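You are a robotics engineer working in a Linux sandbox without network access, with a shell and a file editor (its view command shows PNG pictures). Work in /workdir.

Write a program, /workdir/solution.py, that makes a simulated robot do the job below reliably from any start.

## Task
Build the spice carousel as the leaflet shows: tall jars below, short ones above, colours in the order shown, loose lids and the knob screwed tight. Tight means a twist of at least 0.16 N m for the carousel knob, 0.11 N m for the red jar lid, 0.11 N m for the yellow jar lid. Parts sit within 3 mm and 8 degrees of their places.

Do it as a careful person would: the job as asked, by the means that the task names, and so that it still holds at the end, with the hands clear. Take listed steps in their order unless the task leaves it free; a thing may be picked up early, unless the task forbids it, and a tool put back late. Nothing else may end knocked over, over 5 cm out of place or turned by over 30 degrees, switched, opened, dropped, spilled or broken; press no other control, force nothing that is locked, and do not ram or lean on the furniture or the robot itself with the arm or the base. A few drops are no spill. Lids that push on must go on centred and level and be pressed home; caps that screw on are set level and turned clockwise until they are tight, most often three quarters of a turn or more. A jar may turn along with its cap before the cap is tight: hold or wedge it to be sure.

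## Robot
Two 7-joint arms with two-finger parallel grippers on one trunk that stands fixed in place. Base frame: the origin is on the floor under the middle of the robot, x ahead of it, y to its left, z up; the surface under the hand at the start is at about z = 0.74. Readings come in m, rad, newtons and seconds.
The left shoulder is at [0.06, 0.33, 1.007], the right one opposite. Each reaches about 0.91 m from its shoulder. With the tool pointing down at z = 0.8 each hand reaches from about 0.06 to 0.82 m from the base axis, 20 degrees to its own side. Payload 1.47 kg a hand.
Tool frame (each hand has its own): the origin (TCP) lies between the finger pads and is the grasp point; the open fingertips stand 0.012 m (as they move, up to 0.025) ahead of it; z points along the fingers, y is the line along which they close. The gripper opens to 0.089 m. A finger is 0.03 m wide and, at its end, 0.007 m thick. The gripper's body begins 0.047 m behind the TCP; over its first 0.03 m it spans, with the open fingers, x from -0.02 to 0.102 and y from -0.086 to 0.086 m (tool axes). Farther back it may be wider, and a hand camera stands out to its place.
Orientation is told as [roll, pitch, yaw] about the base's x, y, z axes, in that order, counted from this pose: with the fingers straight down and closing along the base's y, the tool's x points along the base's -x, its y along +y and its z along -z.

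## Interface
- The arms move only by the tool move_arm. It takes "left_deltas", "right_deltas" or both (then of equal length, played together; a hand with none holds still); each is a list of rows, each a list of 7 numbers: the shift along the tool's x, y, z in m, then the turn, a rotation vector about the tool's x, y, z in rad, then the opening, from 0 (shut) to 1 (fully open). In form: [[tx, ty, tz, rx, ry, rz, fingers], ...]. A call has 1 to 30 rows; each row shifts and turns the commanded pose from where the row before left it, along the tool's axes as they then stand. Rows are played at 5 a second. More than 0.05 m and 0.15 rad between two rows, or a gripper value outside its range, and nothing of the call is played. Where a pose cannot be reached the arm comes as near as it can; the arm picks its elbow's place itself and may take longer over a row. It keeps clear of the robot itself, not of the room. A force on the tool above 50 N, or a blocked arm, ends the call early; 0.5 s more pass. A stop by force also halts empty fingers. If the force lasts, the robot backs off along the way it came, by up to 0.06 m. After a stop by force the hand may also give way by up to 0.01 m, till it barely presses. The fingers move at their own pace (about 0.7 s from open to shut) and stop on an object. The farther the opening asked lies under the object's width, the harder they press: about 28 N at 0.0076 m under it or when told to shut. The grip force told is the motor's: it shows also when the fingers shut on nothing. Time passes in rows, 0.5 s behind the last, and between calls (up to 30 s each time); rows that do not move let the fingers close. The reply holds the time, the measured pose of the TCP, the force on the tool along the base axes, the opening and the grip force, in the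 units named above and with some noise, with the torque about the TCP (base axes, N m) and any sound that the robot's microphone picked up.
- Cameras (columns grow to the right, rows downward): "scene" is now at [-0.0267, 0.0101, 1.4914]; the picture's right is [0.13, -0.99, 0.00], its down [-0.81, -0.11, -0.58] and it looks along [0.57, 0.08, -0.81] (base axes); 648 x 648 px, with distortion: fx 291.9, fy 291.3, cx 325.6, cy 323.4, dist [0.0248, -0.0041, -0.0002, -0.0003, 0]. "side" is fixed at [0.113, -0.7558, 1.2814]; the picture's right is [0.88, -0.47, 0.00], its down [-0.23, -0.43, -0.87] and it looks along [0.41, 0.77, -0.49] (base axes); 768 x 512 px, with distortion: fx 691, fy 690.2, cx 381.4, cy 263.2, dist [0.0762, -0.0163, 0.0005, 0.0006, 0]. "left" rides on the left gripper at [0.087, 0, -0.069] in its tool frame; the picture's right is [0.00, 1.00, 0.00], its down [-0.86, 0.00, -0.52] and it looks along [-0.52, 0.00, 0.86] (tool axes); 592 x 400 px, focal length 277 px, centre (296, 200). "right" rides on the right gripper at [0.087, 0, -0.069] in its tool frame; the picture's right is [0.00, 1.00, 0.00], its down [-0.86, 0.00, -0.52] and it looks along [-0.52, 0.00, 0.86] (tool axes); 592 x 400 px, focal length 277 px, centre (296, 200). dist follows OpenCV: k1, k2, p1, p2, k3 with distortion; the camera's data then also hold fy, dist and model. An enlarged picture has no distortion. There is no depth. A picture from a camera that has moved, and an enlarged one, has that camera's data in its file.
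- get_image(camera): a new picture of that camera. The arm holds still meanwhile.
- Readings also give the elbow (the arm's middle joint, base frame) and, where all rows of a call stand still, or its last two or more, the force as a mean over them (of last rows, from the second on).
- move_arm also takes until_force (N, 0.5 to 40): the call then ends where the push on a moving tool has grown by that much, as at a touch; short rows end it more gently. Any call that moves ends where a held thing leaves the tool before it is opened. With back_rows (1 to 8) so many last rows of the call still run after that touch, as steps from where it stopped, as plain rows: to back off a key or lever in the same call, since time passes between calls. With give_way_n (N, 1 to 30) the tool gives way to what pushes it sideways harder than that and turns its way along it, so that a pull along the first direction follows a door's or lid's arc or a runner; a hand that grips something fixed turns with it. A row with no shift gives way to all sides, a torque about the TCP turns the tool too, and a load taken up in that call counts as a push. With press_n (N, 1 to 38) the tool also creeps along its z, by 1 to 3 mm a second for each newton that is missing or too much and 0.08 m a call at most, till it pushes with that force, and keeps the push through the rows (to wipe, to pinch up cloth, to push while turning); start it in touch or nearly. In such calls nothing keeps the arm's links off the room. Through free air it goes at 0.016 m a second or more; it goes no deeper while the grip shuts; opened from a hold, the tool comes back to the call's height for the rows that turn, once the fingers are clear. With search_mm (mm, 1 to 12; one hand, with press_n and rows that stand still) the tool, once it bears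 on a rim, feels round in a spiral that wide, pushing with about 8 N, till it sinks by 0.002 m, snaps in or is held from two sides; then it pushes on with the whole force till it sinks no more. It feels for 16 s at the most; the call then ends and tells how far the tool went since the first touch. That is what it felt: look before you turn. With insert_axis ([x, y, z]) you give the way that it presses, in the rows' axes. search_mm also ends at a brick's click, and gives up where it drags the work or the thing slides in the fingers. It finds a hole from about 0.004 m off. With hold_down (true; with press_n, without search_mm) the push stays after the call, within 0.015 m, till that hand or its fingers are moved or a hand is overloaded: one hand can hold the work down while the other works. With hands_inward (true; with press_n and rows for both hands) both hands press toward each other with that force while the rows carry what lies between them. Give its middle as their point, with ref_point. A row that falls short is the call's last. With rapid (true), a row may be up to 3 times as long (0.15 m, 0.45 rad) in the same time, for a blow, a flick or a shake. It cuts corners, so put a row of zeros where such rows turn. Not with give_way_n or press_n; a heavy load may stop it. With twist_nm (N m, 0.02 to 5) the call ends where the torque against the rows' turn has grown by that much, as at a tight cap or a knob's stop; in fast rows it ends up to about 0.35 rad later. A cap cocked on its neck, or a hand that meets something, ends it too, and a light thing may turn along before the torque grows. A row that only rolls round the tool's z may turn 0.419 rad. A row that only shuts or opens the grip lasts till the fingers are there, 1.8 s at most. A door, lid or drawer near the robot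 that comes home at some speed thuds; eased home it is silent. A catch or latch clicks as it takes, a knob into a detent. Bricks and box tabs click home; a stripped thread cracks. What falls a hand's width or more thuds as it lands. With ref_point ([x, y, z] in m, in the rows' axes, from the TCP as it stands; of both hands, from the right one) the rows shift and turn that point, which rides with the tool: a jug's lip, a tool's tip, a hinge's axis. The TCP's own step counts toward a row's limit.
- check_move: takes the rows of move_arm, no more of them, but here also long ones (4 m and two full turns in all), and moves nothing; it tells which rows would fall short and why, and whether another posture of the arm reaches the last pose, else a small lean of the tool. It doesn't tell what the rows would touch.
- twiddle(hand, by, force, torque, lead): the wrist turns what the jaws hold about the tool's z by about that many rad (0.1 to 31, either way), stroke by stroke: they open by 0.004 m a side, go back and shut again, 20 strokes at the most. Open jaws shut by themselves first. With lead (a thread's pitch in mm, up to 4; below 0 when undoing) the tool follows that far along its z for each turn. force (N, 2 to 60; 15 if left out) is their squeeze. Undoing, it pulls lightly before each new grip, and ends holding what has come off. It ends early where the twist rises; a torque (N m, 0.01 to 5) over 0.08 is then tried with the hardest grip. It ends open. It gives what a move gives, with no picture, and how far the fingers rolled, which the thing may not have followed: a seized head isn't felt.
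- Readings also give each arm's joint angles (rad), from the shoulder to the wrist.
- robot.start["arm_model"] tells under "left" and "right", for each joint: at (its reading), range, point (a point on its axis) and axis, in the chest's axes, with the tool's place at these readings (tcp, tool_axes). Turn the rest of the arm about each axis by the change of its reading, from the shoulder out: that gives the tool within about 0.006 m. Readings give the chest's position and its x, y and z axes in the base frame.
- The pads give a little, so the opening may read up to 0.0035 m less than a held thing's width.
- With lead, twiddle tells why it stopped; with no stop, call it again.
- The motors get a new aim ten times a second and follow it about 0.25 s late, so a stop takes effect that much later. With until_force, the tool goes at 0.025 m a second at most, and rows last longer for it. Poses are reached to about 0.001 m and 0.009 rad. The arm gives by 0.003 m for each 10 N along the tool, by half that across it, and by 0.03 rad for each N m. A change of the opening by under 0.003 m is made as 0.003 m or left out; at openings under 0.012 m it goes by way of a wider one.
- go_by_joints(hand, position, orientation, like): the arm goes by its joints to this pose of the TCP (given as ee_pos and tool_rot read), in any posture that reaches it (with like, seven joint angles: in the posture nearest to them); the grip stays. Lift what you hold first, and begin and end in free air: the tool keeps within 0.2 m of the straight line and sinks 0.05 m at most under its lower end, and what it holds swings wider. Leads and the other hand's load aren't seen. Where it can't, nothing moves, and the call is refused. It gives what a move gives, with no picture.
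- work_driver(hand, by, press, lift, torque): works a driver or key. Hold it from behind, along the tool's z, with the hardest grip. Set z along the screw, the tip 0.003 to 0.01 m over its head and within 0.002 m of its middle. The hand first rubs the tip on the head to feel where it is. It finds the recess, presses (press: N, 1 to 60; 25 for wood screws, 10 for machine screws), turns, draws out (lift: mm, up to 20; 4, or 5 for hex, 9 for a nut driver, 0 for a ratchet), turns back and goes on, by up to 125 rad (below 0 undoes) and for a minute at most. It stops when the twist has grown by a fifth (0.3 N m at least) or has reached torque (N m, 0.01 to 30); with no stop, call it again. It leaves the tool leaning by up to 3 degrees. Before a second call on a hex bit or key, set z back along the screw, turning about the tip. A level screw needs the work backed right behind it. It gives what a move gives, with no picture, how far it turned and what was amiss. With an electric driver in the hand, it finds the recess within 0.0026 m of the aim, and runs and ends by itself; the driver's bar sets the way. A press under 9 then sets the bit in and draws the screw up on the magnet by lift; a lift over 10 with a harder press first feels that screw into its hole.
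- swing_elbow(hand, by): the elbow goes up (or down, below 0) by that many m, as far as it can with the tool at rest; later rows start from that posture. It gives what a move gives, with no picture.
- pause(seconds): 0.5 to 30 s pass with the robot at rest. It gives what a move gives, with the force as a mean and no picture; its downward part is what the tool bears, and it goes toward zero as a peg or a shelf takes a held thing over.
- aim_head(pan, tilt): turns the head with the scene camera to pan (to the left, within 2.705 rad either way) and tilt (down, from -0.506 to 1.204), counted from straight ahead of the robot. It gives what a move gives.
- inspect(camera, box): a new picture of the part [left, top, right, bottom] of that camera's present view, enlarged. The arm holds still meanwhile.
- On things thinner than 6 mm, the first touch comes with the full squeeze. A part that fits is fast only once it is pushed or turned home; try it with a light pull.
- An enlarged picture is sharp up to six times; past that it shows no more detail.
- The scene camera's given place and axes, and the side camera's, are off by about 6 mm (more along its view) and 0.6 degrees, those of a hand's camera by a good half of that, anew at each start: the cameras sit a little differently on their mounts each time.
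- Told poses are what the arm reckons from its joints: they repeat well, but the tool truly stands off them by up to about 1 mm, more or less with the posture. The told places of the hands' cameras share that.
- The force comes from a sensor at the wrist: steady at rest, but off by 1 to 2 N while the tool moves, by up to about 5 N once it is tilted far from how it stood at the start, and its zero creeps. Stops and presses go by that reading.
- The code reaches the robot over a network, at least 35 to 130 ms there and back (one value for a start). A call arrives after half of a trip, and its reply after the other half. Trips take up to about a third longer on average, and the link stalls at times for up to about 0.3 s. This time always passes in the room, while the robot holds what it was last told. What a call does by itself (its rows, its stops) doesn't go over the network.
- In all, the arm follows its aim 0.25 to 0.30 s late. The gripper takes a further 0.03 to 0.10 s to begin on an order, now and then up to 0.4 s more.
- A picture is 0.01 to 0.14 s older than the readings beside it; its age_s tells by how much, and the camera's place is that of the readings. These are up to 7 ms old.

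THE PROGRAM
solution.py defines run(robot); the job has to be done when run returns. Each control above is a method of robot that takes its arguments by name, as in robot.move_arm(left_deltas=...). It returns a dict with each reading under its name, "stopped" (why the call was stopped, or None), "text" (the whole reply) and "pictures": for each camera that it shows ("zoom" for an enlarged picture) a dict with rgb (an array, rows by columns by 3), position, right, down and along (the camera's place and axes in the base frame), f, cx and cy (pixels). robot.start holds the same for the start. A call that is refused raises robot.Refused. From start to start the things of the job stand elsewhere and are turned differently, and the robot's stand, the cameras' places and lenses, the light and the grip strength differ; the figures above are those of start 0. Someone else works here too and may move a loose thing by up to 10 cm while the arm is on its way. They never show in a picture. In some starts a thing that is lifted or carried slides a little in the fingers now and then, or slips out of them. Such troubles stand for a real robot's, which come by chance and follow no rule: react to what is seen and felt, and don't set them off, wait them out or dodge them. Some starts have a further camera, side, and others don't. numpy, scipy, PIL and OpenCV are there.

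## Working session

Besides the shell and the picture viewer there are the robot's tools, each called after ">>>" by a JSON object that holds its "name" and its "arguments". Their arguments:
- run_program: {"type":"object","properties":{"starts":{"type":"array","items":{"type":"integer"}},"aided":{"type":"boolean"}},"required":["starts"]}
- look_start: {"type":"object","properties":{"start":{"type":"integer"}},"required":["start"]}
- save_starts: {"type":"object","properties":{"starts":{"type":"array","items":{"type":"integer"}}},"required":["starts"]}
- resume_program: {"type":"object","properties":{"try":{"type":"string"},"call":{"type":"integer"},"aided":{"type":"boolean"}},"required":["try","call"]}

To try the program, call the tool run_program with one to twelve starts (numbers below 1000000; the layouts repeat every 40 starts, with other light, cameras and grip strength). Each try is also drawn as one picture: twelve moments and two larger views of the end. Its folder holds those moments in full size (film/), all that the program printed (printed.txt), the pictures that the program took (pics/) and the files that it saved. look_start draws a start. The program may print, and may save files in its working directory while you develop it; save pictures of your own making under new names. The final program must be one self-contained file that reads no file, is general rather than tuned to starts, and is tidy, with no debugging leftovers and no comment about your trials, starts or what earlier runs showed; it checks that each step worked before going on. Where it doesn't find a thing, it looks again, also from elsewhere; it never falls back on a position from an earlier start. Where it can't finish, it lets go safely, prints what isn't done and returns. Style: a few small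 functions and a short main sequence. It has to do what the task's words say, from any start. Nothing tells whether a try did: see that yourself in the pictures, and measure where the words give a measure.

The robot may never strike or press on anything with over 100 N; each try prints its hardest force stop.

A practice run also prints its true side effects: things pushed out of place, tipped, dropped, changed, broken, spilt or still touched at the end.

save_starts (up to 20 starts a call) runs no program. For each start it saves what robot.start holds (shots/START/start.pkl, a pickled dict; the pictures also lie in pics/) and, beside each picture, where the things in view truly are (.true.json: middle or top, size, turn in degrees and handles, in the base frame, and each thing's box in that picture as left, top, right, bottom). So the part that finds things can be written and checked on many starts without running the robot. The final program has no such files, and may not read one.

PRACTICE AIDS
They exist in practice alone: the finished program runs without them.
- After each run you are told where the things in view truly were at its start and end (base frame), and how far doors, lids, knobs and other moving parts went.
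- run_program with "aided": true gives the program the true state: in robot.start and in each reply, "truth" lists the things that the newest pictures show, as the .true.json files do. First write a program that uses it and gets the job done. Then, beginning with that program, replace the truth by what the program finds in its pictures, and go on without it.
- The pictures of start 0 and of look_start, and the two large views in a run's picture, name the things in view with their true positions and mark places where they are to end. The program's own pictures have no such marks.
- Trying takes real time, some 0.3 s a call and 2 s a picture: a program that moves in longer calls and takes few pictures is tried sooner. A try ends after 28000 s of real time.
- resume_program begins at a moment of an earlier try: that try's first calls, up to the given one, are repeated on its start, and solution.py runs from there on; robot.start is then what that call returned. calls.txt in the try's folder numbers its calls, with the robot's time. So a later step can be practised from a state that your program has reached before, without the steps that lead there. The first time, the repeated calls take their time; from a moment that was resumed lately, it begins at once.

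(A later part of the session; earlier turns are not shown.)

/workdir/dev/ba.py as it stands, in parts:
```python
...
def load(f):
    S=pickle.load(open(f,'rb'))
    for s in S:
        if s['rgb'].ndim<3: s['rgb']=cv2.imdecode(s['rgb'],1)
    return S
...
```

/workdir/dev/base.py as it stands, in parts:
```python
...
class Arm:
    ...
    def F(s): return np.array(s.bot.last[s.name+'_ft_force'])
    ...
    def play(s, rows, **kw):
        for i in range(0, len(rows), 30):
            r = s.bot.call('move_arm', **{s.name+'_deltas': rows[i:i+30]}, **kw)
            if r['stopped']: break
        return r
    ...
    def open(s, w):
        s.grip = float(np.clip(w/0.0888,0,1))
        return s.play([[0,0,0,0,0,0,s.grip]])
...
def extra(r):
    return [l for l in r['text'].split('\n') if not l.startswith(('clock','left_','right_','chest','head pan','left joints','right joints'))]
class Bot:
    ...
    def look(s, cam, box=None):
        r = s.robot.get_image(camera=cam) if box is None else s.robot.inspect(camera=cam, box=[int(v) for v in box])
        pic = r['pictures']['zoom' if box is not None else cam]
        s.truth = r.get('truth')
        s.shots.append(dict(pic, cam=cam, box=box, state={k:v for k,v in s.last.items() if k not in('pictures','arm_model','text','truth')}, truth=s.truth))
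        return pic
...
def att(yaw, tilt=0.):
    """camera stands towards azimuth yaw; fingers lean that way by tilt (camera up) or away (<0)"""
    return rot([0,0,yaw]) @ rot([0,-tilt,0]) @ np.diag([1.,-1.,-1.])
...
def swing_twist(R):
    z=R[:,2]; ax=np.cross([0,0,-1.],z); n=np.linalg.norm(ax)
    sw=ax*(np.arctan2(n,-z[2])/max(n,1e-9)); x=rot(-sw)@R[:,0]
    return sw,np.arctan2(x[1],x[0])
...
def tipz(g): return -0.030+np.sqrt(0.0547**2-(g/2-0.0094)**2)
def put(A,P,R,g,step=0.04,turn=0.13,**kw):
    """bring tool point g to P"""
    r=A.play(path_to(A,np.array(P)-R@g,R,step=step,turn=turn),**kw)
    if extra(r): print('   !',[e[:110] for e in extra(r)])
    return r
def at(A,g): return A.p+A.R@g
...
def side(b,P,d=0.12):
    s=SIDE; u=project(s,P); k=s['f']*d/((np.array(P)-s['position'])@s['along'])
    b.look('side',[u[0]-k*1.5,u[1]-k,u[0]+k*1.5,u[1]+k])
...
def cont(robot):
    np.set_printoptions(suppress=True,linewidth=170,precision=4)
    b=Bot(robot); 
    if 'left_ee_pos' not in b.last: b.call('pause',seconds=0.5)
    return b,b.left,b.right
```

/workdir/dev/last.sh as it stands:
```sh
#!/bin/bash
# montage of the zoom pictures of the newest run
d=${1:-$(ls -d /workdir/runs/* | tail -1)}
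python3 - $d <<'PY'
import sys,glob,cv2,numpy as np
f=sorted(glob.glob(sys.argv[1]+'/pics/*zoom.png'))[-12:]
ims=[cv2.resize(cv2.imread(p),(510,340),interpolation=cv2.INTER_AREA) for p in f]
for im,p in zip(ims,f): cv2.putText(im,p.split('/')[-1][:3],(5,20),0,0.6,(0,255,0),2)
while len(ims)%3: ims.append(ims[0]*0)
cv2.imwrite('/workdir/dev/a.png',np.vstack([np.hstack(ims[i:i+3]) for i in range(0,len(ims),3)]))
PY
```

View /workdir/dev/a.png

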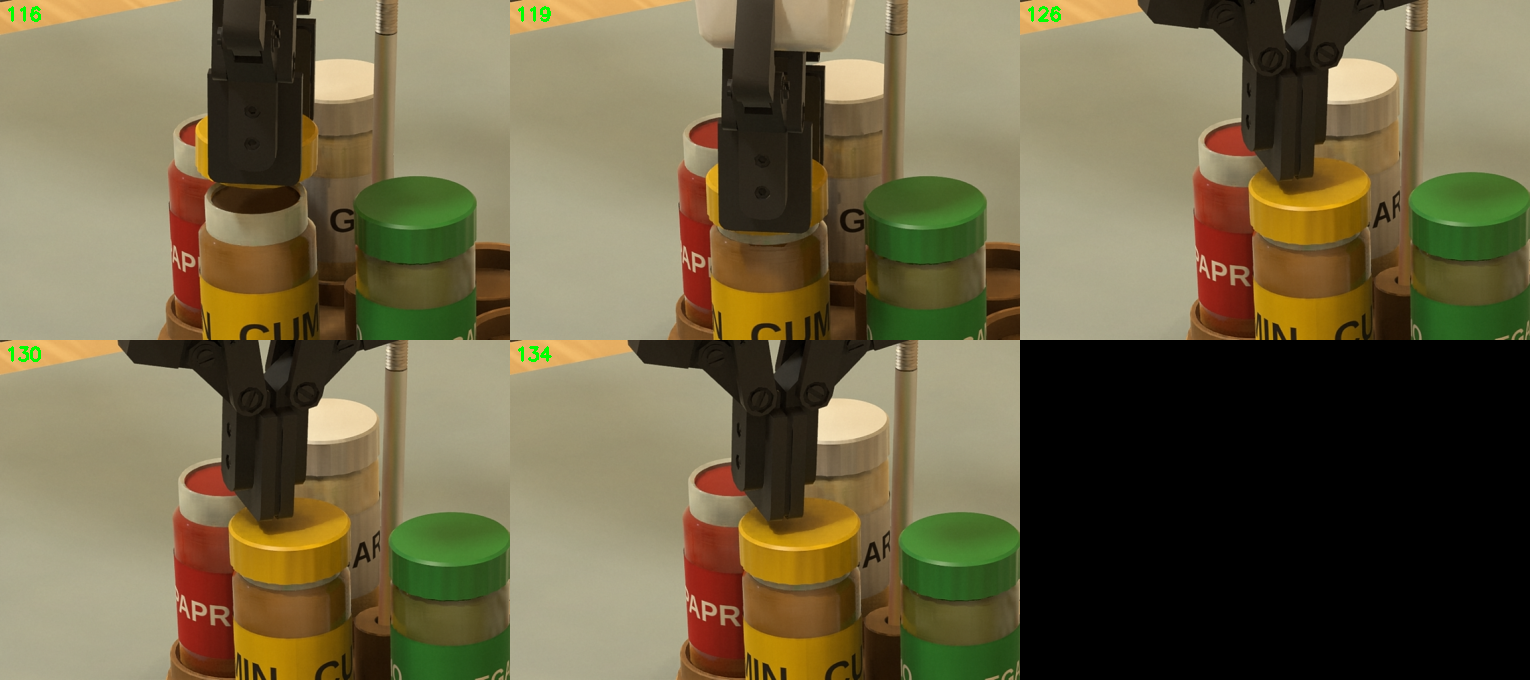

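View /workdir/runs/014_start0/film.png

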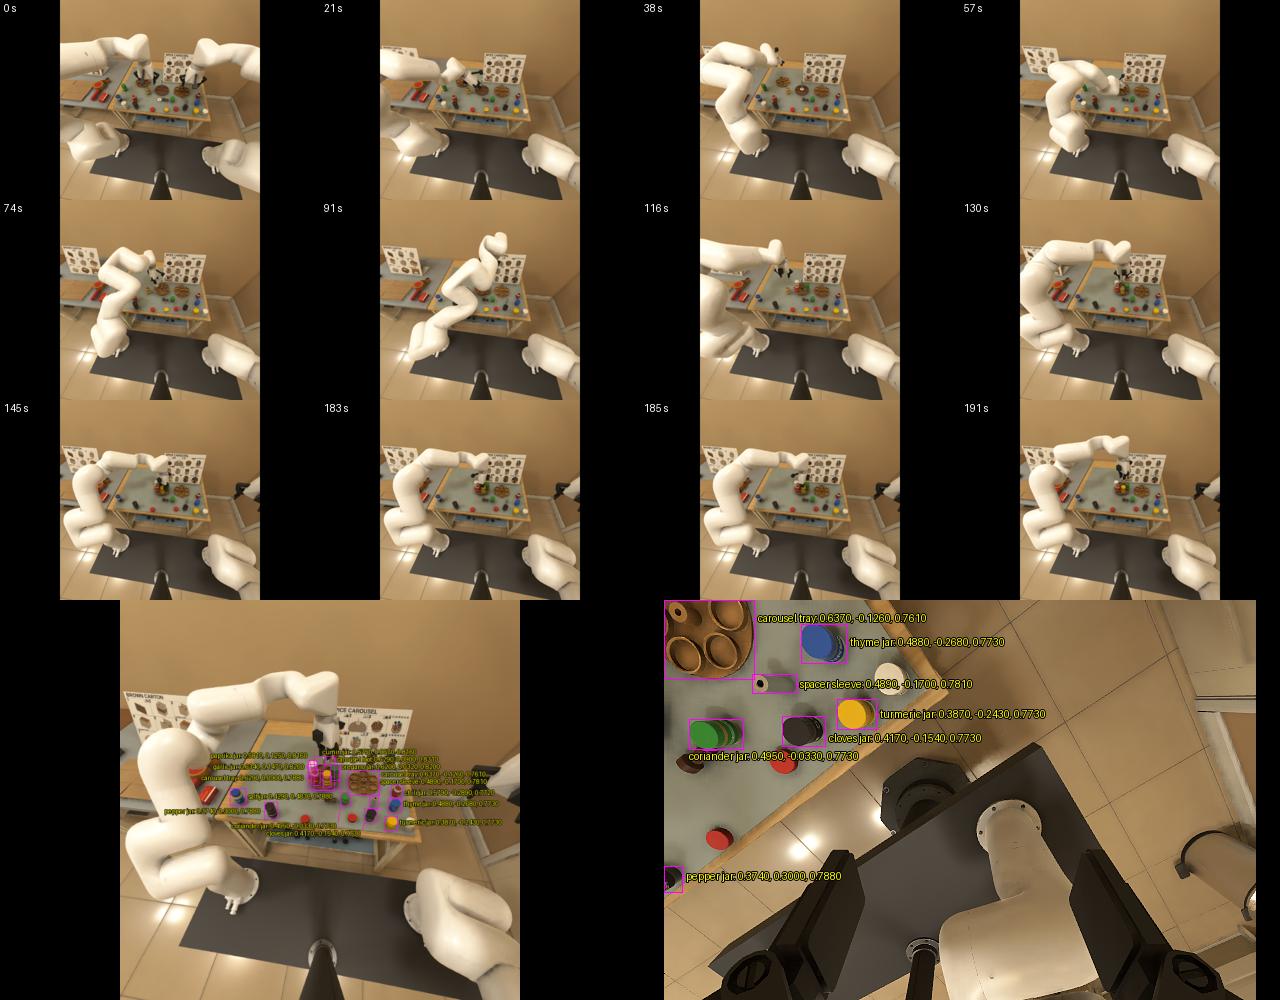

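```bash
cd /workdir && tail -32 runs/014_start0/calls.txt; python3 -c "
import pickle
s=pickle.load(open('shots/0/start.pkl','rb'))
for j in s['arm_model']['left']['joints'] if 'joints' in s['arm_model']['left'] else [s['arm_model']['left']]: print(j)
"
```

```text
80 128.2 s move_arm
81 128.2 s inspect
82 129.6 s move_arm
83 129.7 s get_image
84 131.7 s move_arm
85 133.7 s move_arm
86 135.3 s move_arm
87 136.3 s move_arm
88 137.4 s move_arm
89 139.0 s move_arm
90 140.6 s move_arm
91 141.7 s move_arm
92 142.5 s move_arm
93 142.6 s inspect
94 142.6 s get_image
95 144.4 s move_arm
96 144.4 s inspect
97 144.5 s get_image
98 144.6 s get_image
99 182.8 s twiddle
100 182.9 s get_image
101 182.9 s get_image
102 183.0 s inspect
103 185.1 s twiddle
104 185.2 s get_image
105 185.2 s get_image
106 185.3 s inspect
107 187.4 s twiddle
108 187.5 s get_image
109 187.5 s get_image
110 187.6 s inspect
111 191.4 s move_arm
{'at': [0.69324, -0.26093, -0.24819, 2.07729, -0.0651, 1.3179, -2.67245], 'range': [[-3.05433, 3.05433], [-2.02458, 2.05949], [-3.05433, 3.05433], [-0.05236, 3.15905], [-3.05433, 3.05433], [-1.65806, 3.10669], [-3.05433, 3.05433]], 'point': [[0.06, 0.33, 0.0], [0.06, 0.33, 0.0], [0.0018, 0.3783, 0.2831], [0.0479, 0.3568, 0.2962], [0.3632, 0.2025, 0.2854], [0.3632, 0.2025, 0.2854], [0.4309, 0.1681, 0.1884]], 'axis': [[0.0, 0.0, -1.0], [0.639, 0.7692, 0.0], [0.1985, -0.1649, -0.9661], [0.4369, 0.8973, -0.0634], [-0.8634, 0.4381, 0.2501], [0.4524, 0.8918, -0.0004], [0.0001, 0.0004, 1.0]], 'slides': [False, False, False, False, False, False, False], 'tcp': [0.4309, 0.1681, 0.0387], 'tool_axes': [[-1.0, 0.0003, 0.0001], [0.0003, 1.0, -0.0004], [-0.0001, -0.0004, -1.0]]}
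```

```bash
cd /workdir && cat > dev/e5.py <<'EOF'
def yw(b,name):
    b.look('scene'); t=[t for t in b.truth if name in t['name']]
    return (t[0]['centre'],t[0]['yaw'],t[0]['tilt']) if t else None
def run(robot):
    b,A,B=cont(robot); jar=np.array([0.566,0.075,0.861]); g=np.array([0,0,tipz(0.043)-0.008])
    A.grip=0.03/0.0888
    def turn(a,n,**kw): return A.play([[0,0,0,0,0,a/n,A.grip]]*n+[[0,0,0,0,0,0,A.grip]]*3,**kw)
    def st(tag): print(f"{tag} z={at(A,g)[2]*1000:.1f} yaw={np.degrees(swing_twist(A.R)[1]):.1f} F={A.F} T={A.T} gap={A.gap}",yw(b,'cumin'),[e[:150] for e in extra(b.last)])
    st('0')
    turn(-1.6,10); st('back')
    for k in range(5):
        for i in range(4):
            turn(0.4,3,press_n=4 if k<2 else 12); st('t')
        side(b,jar,0.06)
        A.open(0.047); turn(-1.6,8); A.open(0.03); st('regrip')
    print(yw(b,'tray'))
EOF
cat dev/base.py dev/e5.py > solution.py
```

```text
(no output)
```

>>> {"name": "resume_program", "arguments": {"try": "014_start0", "call": 95, "aided": true}}

```text
start 0: the program ran to its end; ended at 211 s after 69 calls; force stops 0; side effects: spice jar cumin is still touched; spice jar cumin lid is still touched; picture: runs/015_start0/film.png
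truly, at the start (base frame, m): carousel foot middle [0.624, 0.089, 0.831], turned -89.0 degrees; glide ring middle [0.493, 0.097, 0.75], turned -4.0 degrees; spacer sleeve middle [0.489, -0.17, 0.781], turned -43.0 degrees; carousel tray middle [0.725, 0.326, 0.761], turned 62.0 degrees; paprika jar middle [0.449, 0.333, 0.787], turned 84.0 degrees; cumin jar middle [0.566, 0.226, 0.787], turned -80.0 degrees; oregano jar middle [0.576, 0.486, 0.788], turned -152.0 degrees; salt jar middle [0.429, 0.483, 0.788], turned -24.0 degrees; pepper jar middle [0.374, 0.3, 0.788], turned -123.0 degrees; garlic jar middle [0.362, 0.399, 0.788], turned -132.0 degrees; carousel tray middle [0.637, -0.126, 0.761], turned -89.0 degrees; chili jar middle [0.579, -0.289, 0.772], turned -140.0 degrees; turmeric jar middle [0.387, -0.243, 0.773], turned -52.0 degrees; coriander jar middle [0.495, -0.033, 0.773], turned -116.0 degrees; thyme jar middle [0.488, -0.268, 0.773], turned -148.0 degrees; cloves jar middle [0.417, -0.154, 0.773], turned 133.0 degrees
truly, at the end (base frame, m): carousel foot middle [0.624, 0.089, 0.831], turned -89.0 degrees; spacer sleeve middle [0.489, -0.17, 0.781], turned -43.0 degrees; carousel tray middle [0.624, 0.088, 0.787], turned 44.0 degrees; paprika jar middle [0.581, 0.131, 0.817], turned 36.0 degrees; cumin jar middle [0.566, 0.074, 0.817], turned -178.0 degrees; oregano jar middle [0.607, 0.034, 0.819], turned -80.0 degrees; salt jar middle [0.429, 0.483, 0.788], turned -24.0 degrees; pepper jar middle [0.374, 0.3, 0.788], turned -123.0 degrees; garlic jar middle [0.638, 0.144, 0.82], turned 123.0 degrees; carousel tray middle [0.637, -0.126, 0.761], turned -89.0 degrees; chili jar middle [0.579, -0.289, 0.772], turned -140.0 degrees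; turmeric jar middle [0.387, -0.243, 0.773], turned -52.0 degrees; coriander jar middle [0.495, -0.033, 0.773], turned -116.0 degrees; thyme jar middle [0.488, -0.268, 0.773], turned -148.0 degrees; cloves jar middle [0.417, -0.154, 0.773], turned 133.0 degrees; ginger jar middle [0.392, -0.321, 0.773], turned -54.0 degrees
074, 0.816], 16.0, 3) []
t z=862.5 yaw=-11.6 F=[0.3 0.  3.5] T=[0.17 0.12 0.03] gap=0.0423 ([0.565, 0.075, 0.816], 13.0, 3) []
t z=862.5 yaw=-34.6 F=[0.2 0.3 3.1] T=[0.12 0.03 0.02] gap=0.0423 ([0.566, 0.075, 0.816], 11.0, 2) []
regrip z=861.5 yaw=57.2 F=[0.  0.2 0.6] T=[-0.04  0.07  0.01] gap=0.0423 ([0.566, 0.073, 0.816], 12.0, 2) []
t z=860.7 yaw=34.2 F=[-0.2  0.3  4. ] T=[ 0.05 -0.02  0.02] gap=0.0423 ([0.566, 0.073, 0.816], 7.0, 3) []
t z=860.5 yaw=11.4 F=[0.  0.1 3.4] T=[0.1  0.06 0.03] gap=0.0423 ([0.566, 0.074, 0.816], 6.0, 3) []
t z=860.7 yaw=-11.7 F=[-0.7  0.   3.5] T=[0.13 0.02 0.02] gap=0.0423 ([0.566, 0.075, 0.816], 6.0, 3) []
t z=860.7 yaw=-34.4 F=[-0.1  0.5  3.9] T=[0.13 0.05 0.03] gap=0.0423 ([0.566, 0.074, 0.817], 4.0, 3) []
regrip z=858.5 yaw=57.2 F=[ 0.1 -0.2  0.7] T=[0.03 0.02 0.  ] gap=0.0428 ([0.566, 0.072, 0.816], 6.0, 3) []
t z=857.1 yaw=34.4 F=[-1.7 -0.7 11.3] T=[0.13 0.16 0.02] gap=0.0423 ([0.566, 0.071, 0.816], 6.0, 3) []
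t z=856.6 yaw=11.2 F=[-1.8 -0.1 12. ] T=[0.13 0.13 0.04] gap=0.0423 ([0.566, 0.072, 0.816], 5.0, 3) []
t z=856.5 yaw=-11.6 F=[-0.2 -0.5 11.5] T=[0.14 0.03 0.  ] gap=0.0423 ([0.566, 0.073, 0.816], 4.0, 3) []
t z=856.3 yaw=-34.6 F=[-1.4 -0.2 12.5] T=[0.21 0.03 0.04] gap=0.0423 ([0.566, 0.073, 0.816], 3.0, 2) []
regrip z=848.7 yaw=57.1 F=[ 0.6 -0.3  0.3] T=[ 0.02 -0.03 -0.01] gap=0.0428 ([0.566, 0.072, 0.816], 5.0, 3) []
t z=847.1 yaw=34.6 F=[-1.3  1.1 12.9] T=[0.11 0.04 0.09] gap=0.0423 ([0.567, 0.072, 0.816], -18.0, 3) []
t z=847.1 yaw=11.4 F=[-0.2  1.2 11.7] T=[0.16 0.09 0.07] gap=0.042 ([0.566, 0.073, 0.816], -41.0, 3) []
t z=847.2 yaw=-11.6 F=[-1.5  0.4 11.9] T=[0.23 0.04 0.07] gap=0.042 ([0.565, 0.074, 0.816], -64.0, 3) []
t z=847.6 yaw=-34.3 F=[-1.   1.2 11.4] T=[ 0.31 -0.02  0.08] gap=0.042 ([0.565, 0.075, 0.816], -87.0, 2) []
regrip z=840.0 yaw=57.0 F=[ 0.  -0.1  0.4] T=[-0.01  0.    0.01] gap=0.0423 ([0.566, 0.074, 0.817], -85.0, 1) []
t z=838.5 yaw=34.6 F=[-2.3  1.7 13.2] T=[ 0.21 -0.04  0.14] gap=0.042 ([0.567, 0.074, 0.816], -108.0, 2) []
t z=838.5 yaw=11.6 F=[-2.1  1.1 11.3] T=[ 0.12 -0.06  0.08] gap=0.042 ([0.567, 0.074, 0.816], -131.0, 2) []
t z=838.7 yaw=-11.6 F=[-1.1  1.5 11.9] T=[ 0.23 -0.05  0.1 ] gap=0.042 ([0.567, 0.074, 0.816], -155.0, 2) []
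t z=838.9 yaw=-34.2 F=[-1.4  1.4 11.5] T=[ 0.19 -0.06  0.09] gap=0.042 ([0.567, 0.074, 0.816], -177.0, 2) []
regrip z=831.5 yaw=57.0 F=[ 0.9 -0.3  0.3] T=[-0.05  0.03 -0.01] gap=0.042 ([0.566, 0.074, 0.817], -178.0, 1) []
([0.624, 0.088, 0.787], 44.0, 2)
```

```bash
cd /workdir && head -8 runs/015_start0/printed.txt; bash dev/last.sh
```

```text
0 z=863.8 yaw=-34.2 F=[ 0.4 -0.2  2.1] T=[0.05 0.02 0.01] gap=0.0423 ([0.566, 0.075, 0.817], -66.0, 2) ["stopped in row 1 (left hand): the force on the tool changed by as much as was asked; the commanded pose now lies on the row's line, as far along as th"]
back z=863.8 yaw=57.1 F=[-0.1 -0.4  0.9] T=[-0.01  0.09 -0.01] gap=0.0423 ([0.566, 0.074, 0.817], 24.0, 2) []
t z=862.8 yaw=34.3 F=[-0.2 -0.1  4. ] T=[0.05 0.   0.02] gap=0.0423 ([0.567, 0.074, 0.816], 21.0, 3) []
t z=862.6 yaw=11.4 F=[ 0.7 -0.1  3.1] T=[0.09 0.02 0.01] gap=0.0423 ([0.566, 0.074, 0.816], 16.0, 3) []
t z=862.5 yaw=-11.6 F=[0.3 0.  3.5] T=[0.17 0.12 0.03] gap=0.0423 ([0.565, 0.075, 0.816], 13.0, 3) []
t z=862.5 yaw=-34.6 F=[0.2 0.3 3.1] T=[0.12 0.03 0.02] gap=0.0423 ([0.566, 0.075, 0.816], 11.0, 2) []
regrip z=861.5 yaw=57.2 F=[0.  0.2 0.6] T=[-0.04  0.07  0.01] gap=0.0423 ([0.566, 0.073, 0.816], 12.0, 2) []
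t z=860.7 yaw=34.2 F=[-0.2  0.3  4. ] T=[ 0.05 -0.02  0.02] gap=0.0423 ([0.566, 0.073, 0.816], 7.0, 3) []
```

View /workdir/dev/a.png

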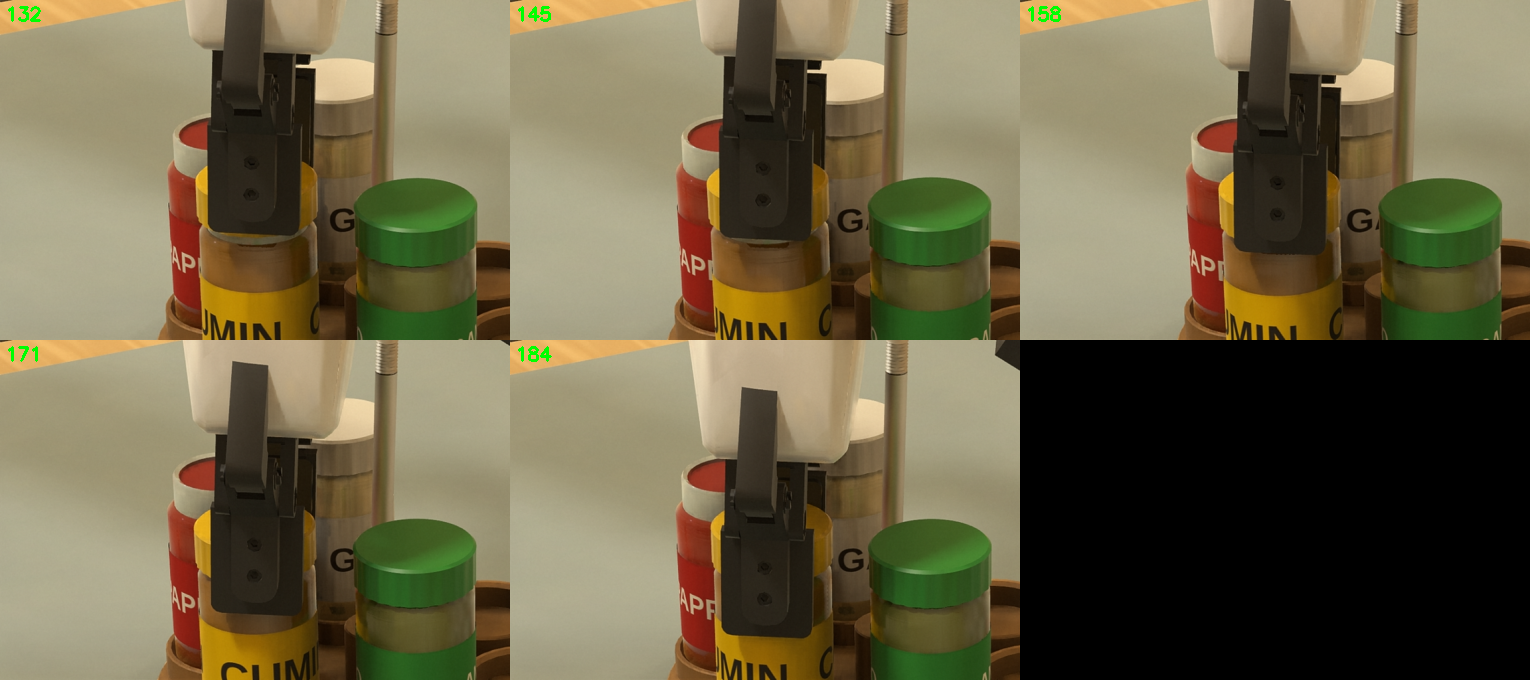

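```bash
cd /workdir && cat > dev/e5.py <<'EOF'
def yw(b,name):
    b.look('scene'); t=[t for t in b.truth if name in t['name']]
    return (t[0]['centre'],t[0]['yaw'],t[0]['tilt']) if t else None
def run(robot):
    b,A,B=cont(robot); jar=np.array([0.566,0.075,0.861]); g=np.array([0,0,tipz(0.043)-0.008])
    A.grip=0.03/0.0888
    def turn(a,n,**kw): return A.play([[0,0,0,0,0,a/n,A.grip]]*n+[[0,0,0,0,0,0,A.grip]]*4,**kw)
    def st(tag): print(f"{tag} z={at(A,g)[2]*1000:.1f} yaw={np.degrees(swing_twist(A.R)[1]):.1f} F={A.F} T={A.T} gap={A.gap}",yw(b,'cumin'),[e[:50] for e in extra(b.last)])
    def unload():
        for i in range(5):
            if A.F[2]<2.5: break
            A.play([[0,0,-(A.F[2]-1)*0.0004,0,0,0,A.grip]]+[[0,0,0,0,0,0,A.grip]]*2); st('un')
    st('0')
    turn(-1.6,10); st('back')
    for k in range(5):
        if k<2: turn(1.6,8,press_n=4); st('t')
        else:
          for i in range(8 if k<4 else 4):
            turn(0.2,2,press_n=28); st('t')
        side(b,jar,0.06); unload()
        A.open(0.047); P=at(A,g); P[2]=0.859; put(A,P,att(1.0,0),g); put(A,P,att(1.0,0),g); A.open(0.03); st('regrip')
    print(yw(b,'tray'),yw(b,'foot'))
EOF
cat dev/base.py dev/e5.py > solution.py
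```

```text
(no output)
```

>>> {"name": "resume_program", "arguments": {"try": "014_start0", "call": 95, "aided": true}}

```text
start 0: the program ran to its end; ended at 245 s after 117 calls; force stops 0; side effects: spice jar cumin lid is still touched; picture: runs/016_start0/film.png
truly, at the start (base frame, m): carousel foot middle [0.624, 0.089, 0.831], turned -89.0 degrees; glide ring middle [0.493, 0.097, 0.75], turned -4.0 degrees; spacer sleeve middle [0.489, -0.17, 0.781], turned -43.0 degrees; carousel tray middle [0.725, 0.326, 0.761], turned 62.0 degrees; paprika jar middle [0.449, 0.333, 0.787], turned 84.0 degrees; cumin jar middle [0.566, 0.226, 0.787], turned -80.0 degrees; oregano jar middle [0.576, 0.486, 0.788], turned -152.0 degrees; salt jar middle [0.429, 0.483, 0.788], turned -24.0 degrees; pepper jar middle [0.374, 0.3, 0.788], turned -123.0 degrees; garlic jar middle [0.362, 0.399, 0.788], turned -132.0 degrees; carousel tray middle [0.637, -0.126, 0.761], turned -89.0 degrees; chili jar middle [0.579, -0.289, 0.772], turned -140.0 degrees; turmeric jar middle [0.387, -0.243, 0.773], turned -52.0 degrees; coriander jar middle [0.495, -0.033, 0.773], turned -116.0 degrees; thyme jar middle [0.488, -0.268, 0.773], turned -148.0 degrees; cloves jar middle [0.417, -0.154, 0.773], turned 133.0 degrees
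truly, at the end (base frame, m): carousel foot middle [0.624, 0.088, 0.831], turned -89.0 degrees; spacer sleeve middle [0.489, -0.17, 0.781], turned -43.0 degrees; carousel tray middle [0.624, 0.089, 0.787], turned 47.0 degrees; paprika jar middle [0.58, 0.129, 0.817], turned 40.0 degrees; cumin jar middle [0.567, 0.073, 0.816], turned -77.0 degrees; oregano jar middle [0.61, 0.033, 0.819], turned -80.0 degrees; salt jar middle [0.429, 0.483, 0.788], turned -24.0 degrees; pepper jar middle [0.374, 0.3, 0.788], turned -123.0 degrees; garlic jar middle [0.636, 0.146, 0.82], turned 126.0 degrees; carousel tray middle [0.637, -0.126, 0.761], turned -89.0 degrees; chili jar middle [0.579, -0.289, 0.772], turned -140.0 degrees; turmeric jar middle [0.387, -0.243, 0.773], turned -52.0 degrees; coriander jar middle [0.495, -0.033, 0.773], turned -116.0 degrees; thyme jar middle [0.488, -0.268, 0.773], turned -148.0 degrees; cloves jar middle [0.417, -0.154, 0.773], turned 133.0 degrees; ginger jar middle [0.392, -0.321, 0.773], turned -54.0 degrees
.1 F=[-3.5 -0.8 26.7] T=[0.03 0.2  0.03] gap=0.042 ([0.567, 0.068, 0.815], -32.0, 3) []
t z=848.7 yaw=22.6 F=[-3.2 -0.6 28. ] T=[0.03 0.29 0.05] gap=0.042 ([0.568, 0.068, 0.815], -32.0, 3) []
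t z=848.5 yaw=11.2 F=[-3.1  0.6 27.7] T=[0.22 0.2  0.11] gap=0.042 ([0.568, 0.07, 0.815], -38.0, 3) []
t z=848.4 yaw=0.1 F=[-2.9  0.6 29.2] T=[0.28 0.25 0.1 ] gap=0.042 ([0.568, 0.07, 0.815], -49.0, 3) []
t z=848.2 yaw=-11.6 F=[-4.4  1.7 29.7] T=[0.43 0.27 0.17] gap=0.042 ([0.567, 0.071, 0.815], -60.0, 3) []
t z=848.2 yaw=-22.9 F=[-5.   1.6 27.9] T=[0.47 0.02 0.17] gap=0.042 ([0.567, 0.072, 0.815], -70.0, 3) []
t z=844.3 yaw=-34.6 F=[-3.9  0.5 26.2] T=[0.42 0.02 0.1 ] gap=0.042 ([0.567, 0.072, 0.815], -74.0, 3) []
un z=844.8 yaw=-35.0 F=[ 0.6 -2.2 11. ] T=[ 0.04 -0.03 -0.08] gap=0.042 ([0.567, 0.073, 0.816], -74.0, 3) []
un z=844.8 yaw=-35.0 F=[ 2.  -2.1  6.7] T=[-0.06  0.02 -0.1 ] gap=0.042 ([0.567, 0.074, 0.816], -74.0, 3) []
un z=844.9 yaw=-34.8 F=[ 2.4 -1.6  2.5] T=[-0.11 -0.06 -0.07] gap=0.042 ([0.566, 0.076, 0.816], -74.0, 3) []
un z=844.8 yaw=-34.8 F=[ 2.1 -1.1  3. ] T=[-0.07 -0.07 -0.06] gap=0.042 ([0.566, 0.076, 0.816], -74.0, 3) []
un z=845.1 yaw=-34.7 F=[ 1.  -0.1  1.2] T=[ 0.06 -0.02  0.01] gap=0.042 ([0.566, 0.076, 0.816], -74.0, 2) []
regrip z=858.7 yaw=57.4 F=[0.1 0.6 0.8] T=[-0.07  0.06  0.01] gap=0.0428 ([0.567, 0.074, 0.817], -70.0, 2) []
t z=851.1 yaw=45.9 F=[-5.5  0.7 25.3] T=[0.08 0.16 0.03] gap=0.0423 ([0.568, 0.069, 0.815], -67.0, 3) []
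t z=843.4 yaw=34.6 F=[-3.   0.3 23.6] T=[0.08 0.15 0.05] gap=0.042 ([0.568, 0.069, 0.815], -66.0, 3) []
t z=840.8 yaw=23.2 F=[-1.9  1.2 27.3] T=[0.06 0.22 0.09] gap=0.042 ([0.568, 0.069, 0.815], -71.0, 3) []
t z=837.1 yaw=11.5 F=[-1.7  0.8 26. ] T=[0.18 0.21 0.08] gap=0.042 ([0.568, 0.07, 0.815], -78.0, 3) []
un z=837.3 yaw=11.3 F=[ 1.9 -1.4 11.8] T=[-0.06  0.09 -0.04] gap=0.042 ([0.568, 0.071, 0.816], -79.0, 3) []
un z=837.5 yaw=11.4 F=[ 1.3 -0.7  6.3] T=[-0.12  0.07 -0.02] gap=0.042 ([0.567, 0.073, 0.816], -78.0, 3) []
un z=837.7 yaw=11.3 F=[ 1.9 -1.1  3.3] T=[-0.09  0.08 -0.05] gap=0.042 ([0.567, 0.073, 0.816], -78.0, 3) []
un z=837.7 yaw=11.4 F=[ 2.5 -1.1  2.8] T=[-0.06  0.   -0.04] gap=0.042 ([0.566, 0.074, 0.816], -78.0, 3) []
un z=837.8 yaw=11.4 F=[ 1.4 -0.4  1. ] T=[-0.01  0.07 -0.01] gap=0.042 ([0.566, 0.074, 0.816], -78.0, 3) []
regrip z=858.6 yaw=57.5 F=[ 0.2 -0.1  0.5] T=[0.   0.02 0.  ] gap=0.0423 ([0.567, 0.073, 0.816], -77.0, 2) []
([0.624, 0.089, 0.787], 47.0, 2) ([0.624, 0.088, 0.831], -89.0, 0)
```

```bash
cd /workdir && cut -c1-170 runs/016_start0/printed.txt | head -36; bash dev/last.sh
```

```text
0 z=863.8 yaw=-34.2 F=[ 0.4 -0.2  2.1] T=[0.05 0.02 0.01] gap=0.0423 ([0.566, 0.075, 0.817], -66.0, 2) ['stopped in row 1 (left hand): the force on the too']
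back z=863.8 yaw=57.1 F=[-0.1 -0.4  1. ] T=[-0.03  0.1  -0.01] gap=0.0423 ([0.566, 0.074, 0.817], 24.0, 2) []
t z=862.7 yaw=-34.8 F=[0.2 0.1 3.1] T=[ 0.1  -0.02  0.01] gap=0.0423 ([0.566, 0.076, 0.816], 6.0, 2) []
un z=862.8 yaw=-34.8 F=[ 0.  -0.2  3.1] T=[0.06 0.01 0.02] gap=0.0423 ([0.566, 0.075, 0.816], 6.0, 2) []
un z=862.9 yaw=-34.8 F=[ 0.3 -0.2  1.2] T=[ 0.05 -0.01  0.01] gap=0.0423 ([0.566, 0.075, 0.817], 6.0, 2) []
regrip z=859.0 yaw=57.2 F=[ 0.2 -0.1  0.5] T=[0.02 0.05 0.01] gap=0.042 ([0.566, 0.072, 0.817], 9.0, 2) []
t z=858.0 yaw=-34.8 F=[ 0.1 -0.1  3.9] T=[ 0.16 -0.01  0.02] gap=0.042 ([0.566, 0.075, 0.816], -3.0, 2) []
un z=858.1 yaw=-34.4 F=[ 0.9 -0.5  3. ] T=[ 0.11 -0.12 -0.01] gap=0.042 ([0.566, 0.076, 0.817], -3.0, 2) []
un z=858.2 yaw=-34.4 F=[ 0.5 -0.4  1.2] T=[ 0.11 -0.07  0.  ] gap=0.042 ([0.566, 0.076, 0.817], -3.0, 2) []
regrip z=858.5 yaw=57.1 F=[ 0.2 -0.1  1.1] T=[0.01 0.06 0.01] gap=0.0428 ([0.566, 0.073, 0.816], -1.0, 2) []
t z=851.5 yaw=45.6 F=[-4.9 -0.1 23.1] T=[0.01 0.13 0.03] gap=0.042 ([0.567, 0.069, 0.815], 1.0, 3) []
t z=844.8 yaw=34.3 F=[-2.3 -0.6 23.5] T=[0.02 0.16 0.02] gap=0.042 ([0.567, 0.069, 0.815], 2.0, 3) []
t z=841.4 yaw=22.9 F=[-2.2  1.  26.4] T=[0.14 0.21 0.1 ] gap=0.042 ([0.568, 0.069, 0.815], -3.0, 3) []
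t z=836.6 yaw=11.5 F=[-3.7  0.  27. ] T=[0.25 0.19 0.05] gap=0.042 ([0.567, 0.07, 0.815], -7.0, 3) []
t z=829.3 yaw=-0.2 F=[-1.4  0.5 22.6] T=[0.28 0.11 0.07] gap=0.0417 ([0.567, 0.07, 0.815], -9.0, 3) []
t z=826.9 yaw=-11.4 F=[-4.3  1.2 26.4] T=[0.4  0.03 0.14] gap=0.0417 ([0.567, 0.071, 0.815], -18.0, 3) []
t z=824.6 yaw=-22.6 F=[-4.8  2.3 27.5] T=[0.43 0.   0.18] gap=0.0417 ([0.567, 0.071, 0.815], -29.0, 3) []
t z=822.6 yaw=-34.4 F=[-3.9  1.4 26.4] T=[0.38 0.01 0.15] gap=0.042 ([0.567, 0.072, 0.815], -39.0, 3) []
un z=822.9 yaw=-34.7 F=[ 0.9 -1.3 10.8] T=[ 0.05 -0.15 -0.05] gap=0.0417 ([0.566, 0.073, 0.816], -39.0, 2) []
un z=823.2 yaw=-34.7 F=[ 2.5 -1.1  6.6] T=[ 0.03 -0.19 -0.05] gap=0.0417 ([0.566, 0.074, 0.816], -39.0, 2) []
un z=823.5 yaw=-34.6 F=[ 1.7 -0.9  3.9] T=[ 0.05 -0.1  -0.03] gap=0.0417 ([0.566, 0.075, 0.816], -39.0, 2) []
un z=823.3 yaw=-34.5 F=[ 2.3 -0.7  3.2] T=[ 0.04 -0.09 -0.02] gap=0.0417 ([0.565, 0.076, 0.816], -39.0, 2) []
un z=823.5 yaw=-34.5 F=[2.7 0.5 1.3] T=[ 0.08 -0.07  0.01] gap=0.0417 ([0.565, 0.076, 0.816], -39.0, 2) []
regrip z=858.9 yaw=56.9 F=[-0.4 -0.1  0.9] T=[0.01 0.03 0.  ] gap=0.0428 ([0.566, 0.073, 0.817], -36.0, 1) []
t z=852.4 yaw=45.4 F=[-5.8  0.2 24.6] T=[-0.03  0.16  0.02] gap=0.042 ([0.567, 0.069, 0.815], -33.0, 3) []
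t z=850.1 yaw=34.1 F=[-3.5 -0.8 26.7] T=[0.03 0.2  0.03] gap=0.042 ([0.567, 0.068, 0.815], -32.0, 3) []
t z=848.7 yaw=22.6 F=[-3.2 -0.6 28. ] T=[0.03 0.29 0.05] gap=0.042 ([0.568, 0.068, 0.815], -32.0, 3) []
t z=848.5 yaw=11.2 F=[-3.1  0.6 27.7] T=[0.22 0.2  0.11] gap=0.042 ([0.568, 0.07, 0.815], -38.0, 3) []
t z=848.4 yaw=0.1 F=[-2.9  0.6 29.2] T=[0.28 0.25 0.1 ] gap=0.042 ([0.568, 0.07, 0.815], -49.0, 3) []
t z=848.2 yaw=-11.6 F=[-4.4  1.7 29.7] T=[0.43 0.27 0.17] gap=0.042 ([0.567, 0.071, 0.815], -60.0, 3) []
t z=848.2 yaw=-22.9 F=[-5.   1.6 27.9] T=[0.47 0.02 0.17] gap=0.042 ([0.567, 0.072, 0.815], -70.0, 3) []
t z=844.3 yaw=-34.6 F=[-3.9  0.5 26.2] T=[0.42 0.02 0.1 ] gap=0.042 ([0.567, 0.072, 0.815], -74.0, 3) []
un z=844.8 yaw=-35.0 F=[ 0.6 -2.2 11. ] T=[ 0.04 -0.03 -0.08] gap=0.042 ([0.567, 0.073, 0.816], -74.0, 3) []
un z=844.8 yaw=-35.0 F=[ 2.  -2.1  6.7] T=[-0.06  0.02 -0.1 ] gap=0.042 ([0.567, 0.074, 0.816], -74.0, 3) []
un z=844.9 yaw=-34.8 F=[ 2.4 -1.6  2.5] T=[-0.11 -0.06 -0.07] gap=0.042 ([0.566, 0.076, 0.816], -74.0, 3) []
un z=844.8 yaw=-34.8 F=[ 2.1 -1.1  3. ] T=[-0.07 -0.07 -0.06] gap=0.042 ([0.566, 0.076, 0.816], -74.0, 3) []
```

```bash
cd /workdir
cat > dev/e5.py <<'EOF'
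def yw(b,name):
    b.look('scene'); t=[t for t in b.truth if name in t['name']]
    return (t[0]['centre'],t[0]['yaw'],t[0]['tilt']) if t else None
def run(robot):
    b,A,B=cont(robot); jar=np.array([0.566,0.074,0.861]); g=np.array([0,0,tipz(0.043)-0.008])
    A.grip=0.03/0.0888
    def turn(a,n,**kw): return A.play([[0,0,0,0,0,a/n,A.grip]]*n+[[0,0,0,0,0,0,A.grip]]*4,**kw)
    def st(tag): print(f"{tag} z={at(A,g)[2]*1000:.1f} yaw={np.degrees(swing_twist(A.R)[1]):.1f} F={A.F} T={A.T} gap={A.gap}",yw(b,'cumin'),[e[:50] for e in extra(b.last)])
    def unload():
        for i in range(5):
            if A.F[2]<2.5: break
            A.play([[0,0,-(A.F[2]-1)*0.0006,0,0,0,A.grip]]+[[0,0,0,0,0,0,A.grip]]*2)
    st('0')
    turn(-1.6,10); st('back')
    for k in range(4):
        for i in range(1 if k<2 else 4): turn(1.6 if k<2 else 0.4,8 if k<2 else 2,press_n=8); st('t')
        unload()
        A.open(0.047); P=at(A,g); P[2]=0.8595; put(A,P,att(1.0,0),g); put(A,P,att(1.0,0),g)
        if k<3: A.open(0.03); st('regrip')
    put(A,jar+0.02*Z,att(1.0,0),g); A.open(0.028); g=np.array([0,0,tipz(0.028)])
    for k in range(2):
        put(A,jar+0.005*Z,att(1.0,0),g); put(A,jar+0.005*Z,att(1.0,0),g); put(A,jar-0.005*Z,att(1.0,0),g,until_force=4); st('touch')
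        turn(0,6,press_n=32); st('press'); side(b,jar,0.06)
        for i in range(8): turn(0.2,2,press_n=32); st('f')
        unload(); st('un');put(A,jar+0.005*Z,A.R,g)
    print(yw(b,'tray'),yw(b,'foot')); side(b,jar,0.06)
EOF
cat dev/base.py dev/e5.py > solution.py
```

```text
(no output)
```

>>> {"name": "resume_program", "arguments": {"try": "014_start0", "call": 95, "aided": true}}

```text
start 0: the program ran to its end; ended at 262 s after 112 calls; force stops 0; side effects: none; picture: runs/017_start0/film.png
truly, at the start (base frame, m): carousel foot middle [0.624, 0.089, 0.831], turned -89.0 degrees; glide ring middle [0.493, 0.097, 0.75], turned -4.0 degrees; spacer sleeve middle [0.489, -0.17, 0.781], turned -43.0 degrees; carousel tray middle [0.725, 0.326, 0.761], turned 62.0 degrees; paprika jar middle [0.449, 0.333, 0.787], turned 84.0 degrees; cumin jar middle [0.566, 0.226, 0.787], turned -80.0 degrees; oregano jar middle [0.576, 0.486, 0.788], turned -152.0 degrees; salt jar middle [0.429, 0.483, 0.788], turned -24.0 degrees; pepper jar middle [0.374, 0.3, 0.788], turned -123.0 degrees; garlic jar middle [0.362, 0.399, 0.788], turned -132.0 degrees; carousel tray middle [0.637, -0.126, 0.761], turned -89.0 degrees; chili jar middle [0.579, -0.289, 0.772], turned -140.0 degrees; turmeric jar middle [0.387, -0.243, 0.773], turned -52.0 degrees; coriander jar middle [0.495, -0.033, 0.773], turned -116.0 degrees; thyme jar middle [0.488, -0.268, 0.773], turned -148.0 degrees; cloves jar middle [0.417, -0.154, 0.773], turned 133.0 degrees
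truly, at the end (base frame, m): carousel foot middle [0.624, 0.088, 0.831], turned -89.0 degrees; spacer sleeve middle [0.489, -0.17, 0.781], turned -43.0 degrees; carousel tray middle [0.624, 0.089, 0.788], turned 37.0 degrees; paprika jar middle [0.587, 0.136, 0.816], turned 31.0 degrees; cumin jar middle [0.566, 0.082, 0.816], turned -33.0 degrees; oregano jar middle [0.6, 0.037, 0.82], turned -87.0 degrees; salt jar middle [0.429, 0.483, 0.788], turned -24.0 degrees; pepper jar middle [0.374, 0.3, 0.788], turned -123.0 degrees; garlic jar middle [0.645, 0.142, 0.82], turned 116.0 degrees; carousel tray middle [0.637, -0.126, 0.761], turned -89.0 degrees; chili jar middle [0.579, -0.289, 0.772], turned -140.0 degrees; turmeric jar middle [0.387, -0.243, 0.773], turned -52.0 degrees; coriander jar middle [0.495, -0.033, 0.773], turned -116.0 degrees; thyme jar middle [0.488, -0.268, 0.773], turned -148.0 degrees; cloves jar middle [0.417, -0.154, 0.773], turned 133.0 degrees; ginger jar middle [0.392, -0.321, 0.773], turned -54.0 degrees
 0.068, 0.815], 11.0, 2) []
f z=859.5 yaw=46.1 F=[-5.1  0.7 32.9] T=[0.26 0.07 0.12] gap=0.026 ([0.568, 0.067, 0.815], 9.0, 3) []
f z=859.5 yaw=34.6 F=[-4.4  1.3 31.9] T=[ 0.23 -0.08  0.14] gap=0.0255 ([0.568, 0.068, 0.815], 7.0, 3) []
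f z=859.3 yaw=23.0 F=[-4.8  1.5 31. ] T=[0.42 0.   0.19] gap=0.0252 ([0.568, 0.069, 0.815], 3.0, 3) []
f z=858.9 yaw=11.7 F=[-4.1  2.1 30.6] T=[ 0.17 -0.09  0.17] gap=0.0255 ([0.569, 0.068, 0.816], 1.0, 3) []
f z=858.3 yaw=0.1 F=[-2.6  1.6 31.5] T=[ 0.06 -0.12  0.12] gap=0.0263 ([0.57, 0.067, 0.815], -6.0, 4) []
f z=855.1 yaw=-11.5 F=[-2.4 -0.9 31.9] T=[-0.08 -0.17  0.05] gap=0.0305 ([0.569, 0.069, 0.815], -9.0, 3) []
f z=850.9 yaw=-23.3 F=[-1.1 -1.6 28.8] T=[-0.08  0.01 -0.03] gap=0.0344 ([0.568, 0.071, 0.815], -11.0, 3) []
f z=850.4 yaw=-34.2 F=[-2.4  0.  31.5] T=[0.   0.06 0.04] gap=0.0347 ([0.568, 0.072, 0.815], -14.0, 3) []
un z=860.3 yaw=-34.4 F=[0.  0.1 2.4] T=[-0.07  0.02 -0.01] gap=0.028 ([0.567, 0.076, 0.816], -17.0, 2) ['stopped in row 3 (left hand): the held thing left ']
   ! ['stopped in row 1 (left hand): the force on the tool changed by as much as was asked; the commanded pose now li']
touch z=861.4 yaw=56.9 F=[ 0.  -0.2  0.8] T=[0.02 0.03 0.01] gap=0.0277 ([0.567, 0.077, 0.816], -17.0, 2) ['stopped in row 1 (left hand): the force on the too']
press z=858.8 yaw=57.2 F=[-3.6  0.7 31.8] T=[0.5  0.13 0.1 ] gap=0.0269 ([0.567, 0.075, 0.815], -17.0, 3) []
f z=858.7 yaw=46.0 F=[-6.5  1.7 31.7] T=[0.6  0.21 0.22] gap=0.0263 ([0.567, 0.075, 0.815], -19.0, 3) []
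f z=859.3 yaw=34.5 F=[-8.2  1.9 32.4] T=[0.52 0.25 0.24] gap=0.026 ([0.568, 0.076, 0.816], -21.0, 2) []
f z=859.2 yaw=23.0 F=[-6.5  1.2 31.7] T=[0.1  0.18 0.19] gap=0.0269 ([0.569, 0.075, 0.816], -23.0, 3) []
f z=855.9 yaw=10.8 F=[-4.2 -2.2 27.8] T=[-0.05 -0.02 -0.01] gap=0.0311 ([0.567, 0.076, 0.816], -25.0, 2) []
f z=848.9 yaw=-0.4 F=[-4.9 -1.7 30.8] T=[-0.1   0.03  0.04] gap=0.0389 ([0.567, 0.079, 0.816], -28.0, 3) []
f z=837.0 yaw=-11.7 F=[-3.4 -0.8 18.5] T=[ 0.27 -0.05  0.04] gap=0.0585 ([0.566, 0.081, 0.816], -31.0, 3) []
f z=838.6 yaw=-13.0 F=[-1.6  0.2 12.3] T=[0.07 0.02 0.05] gap=0.0568 ([0.566, 0.081, 0.816], -32.0, 3) ['stopped in row 2 (left hand): the held thing left ']
f z=821.2 yaw=-24.5 F=[-3.5  1.2 18.7] T=[ 0.48 -0.16  0.12] gap=0.0703 ([0.566, 0.081, 0.816], -32.0, 2) []
un z=856.3 yaw=-24.7 F=[0.3 0.  3.9] T=[-0.03  0.02 -0.01] gap=0.0255 ([0.566, 0.08, 0.816], -32.0, 3) []
([0.624, 0.089, 0.788], 37.0, 2) ([0.624, 0.088, 0.831], -89.0, 0)
```

```bash
cd /workdir && cut -c1-170 runs/017_start0/printed.txt | head -16; bash dev/last.sh
```

```text
0 z=863.8 yaw=-34.2 F=[ 0.4 -0.2  2.1] T=[0.05 0.02 0.01] gap=0.0423 ([0.566, 0.075, 0.817], -66.0, 2) ['stopped in row 1 (left hand): the force on the too']
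back z=863.8 yaw=57.1 F=[-0.1 -0.4  1. ] T=[-0.03  0.1  -0.01] gap=0.0423 ([0.566, 0.074, 0.817], 24.0, 2) []
t z=862.1 yaw=-34.4 F=[-0.3  0.1  8. ] T=[ 0.23 -0.01  0.03] gap=0.0423 ([0.567, 0.075, 0.816], 20.0, 2) []
regrip z=860.4 yaw=57.3 F=[-0.2 -0.3  0.5] T=[0.05 0.   0.  ] gap=0.0423 ([0.566, 0.073, 0.816], 21.0, 2) []
t z=858.9 yaw=-34.4 F=[-0.2  0.3  8. ] T=[ 0.2  -0.1   0.02] gap=0.0423 ([0.566, 0.074, 0.816], 20.0, 2) []
regrip z=859.2 yaw=56.9 F=[0.6 0.1 0.9] T=[0.03 0.03 0.01] gap=0.0428 ([0.566, 0.072, 0.816], 21.0, 3) []
t z=858.6 yaw=34.1 F=[-1.1 -0.4  7. ] T=[0.13 0.01 0.01] gap=0.0428 ([0.566, 0.071, 0.816], 18.0, 3) []
t z=858.3 yaw=11.0 F=[0.  0.1 7.1] T=[0.2  0.05 0.02] gap=0.0423 ([0.566, 0.072, 0.816], 18.0, 3) []
t z=858.1 yaw=-11.8 F=[-0.9  0.1  8.6] T=[0.18 0.02 0.03] gap=0.0423 ([0.566, 0.072, 0.816], 18.0, 3) []
t z=858.2 yaw=-34.5 F=[0.9 0.  8. ] T=[ 0.24 -0.12  0.02] gap=0.0423 ([0.566, 0.072, 0.816], 17.0, 3) []
regrip z=859.8 yaw=57.2 F=[ 0.3 -0.3  0.8] T=[0.04 0.01 0.  ] gap=0.0428 ([0.565, 0.072, 0.816], 18.0, 3) []
t z=858.6 yaw=34.1 F=[-0.4 -0.4  7.4] T=[0.12 0.07 0.01] gap=0.0423 ([0.566, 0.07, 0.816], 14.0, 3) []
t z=858.1 yaw=11.0 F=[ 0.7 -0.2  8.3] T=[0.09 0.05 0.  ] gap=0.0423 ([0.566, 0.071, 0.816], 14.0, 3) []
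t z=858.0 yaw=-11.5 F=[0.7 0.1 7.8] T=[0.24 0.04 0.02] gap=0.0423 ([0.565, 0.072, 0.816], 13.0, 3) []
t z=857.8 yaw=-34.3 F=[0.3 0.4 7.7] T=[ 0.21 -0.04  0.03] gap=0.042 ([0.565, 0.073, 0.816], 7.0, 3) []
   ! ['stopped in row 1 (left hand): the force on the tool changed by as much as was asked; the commanded pose now li']
```

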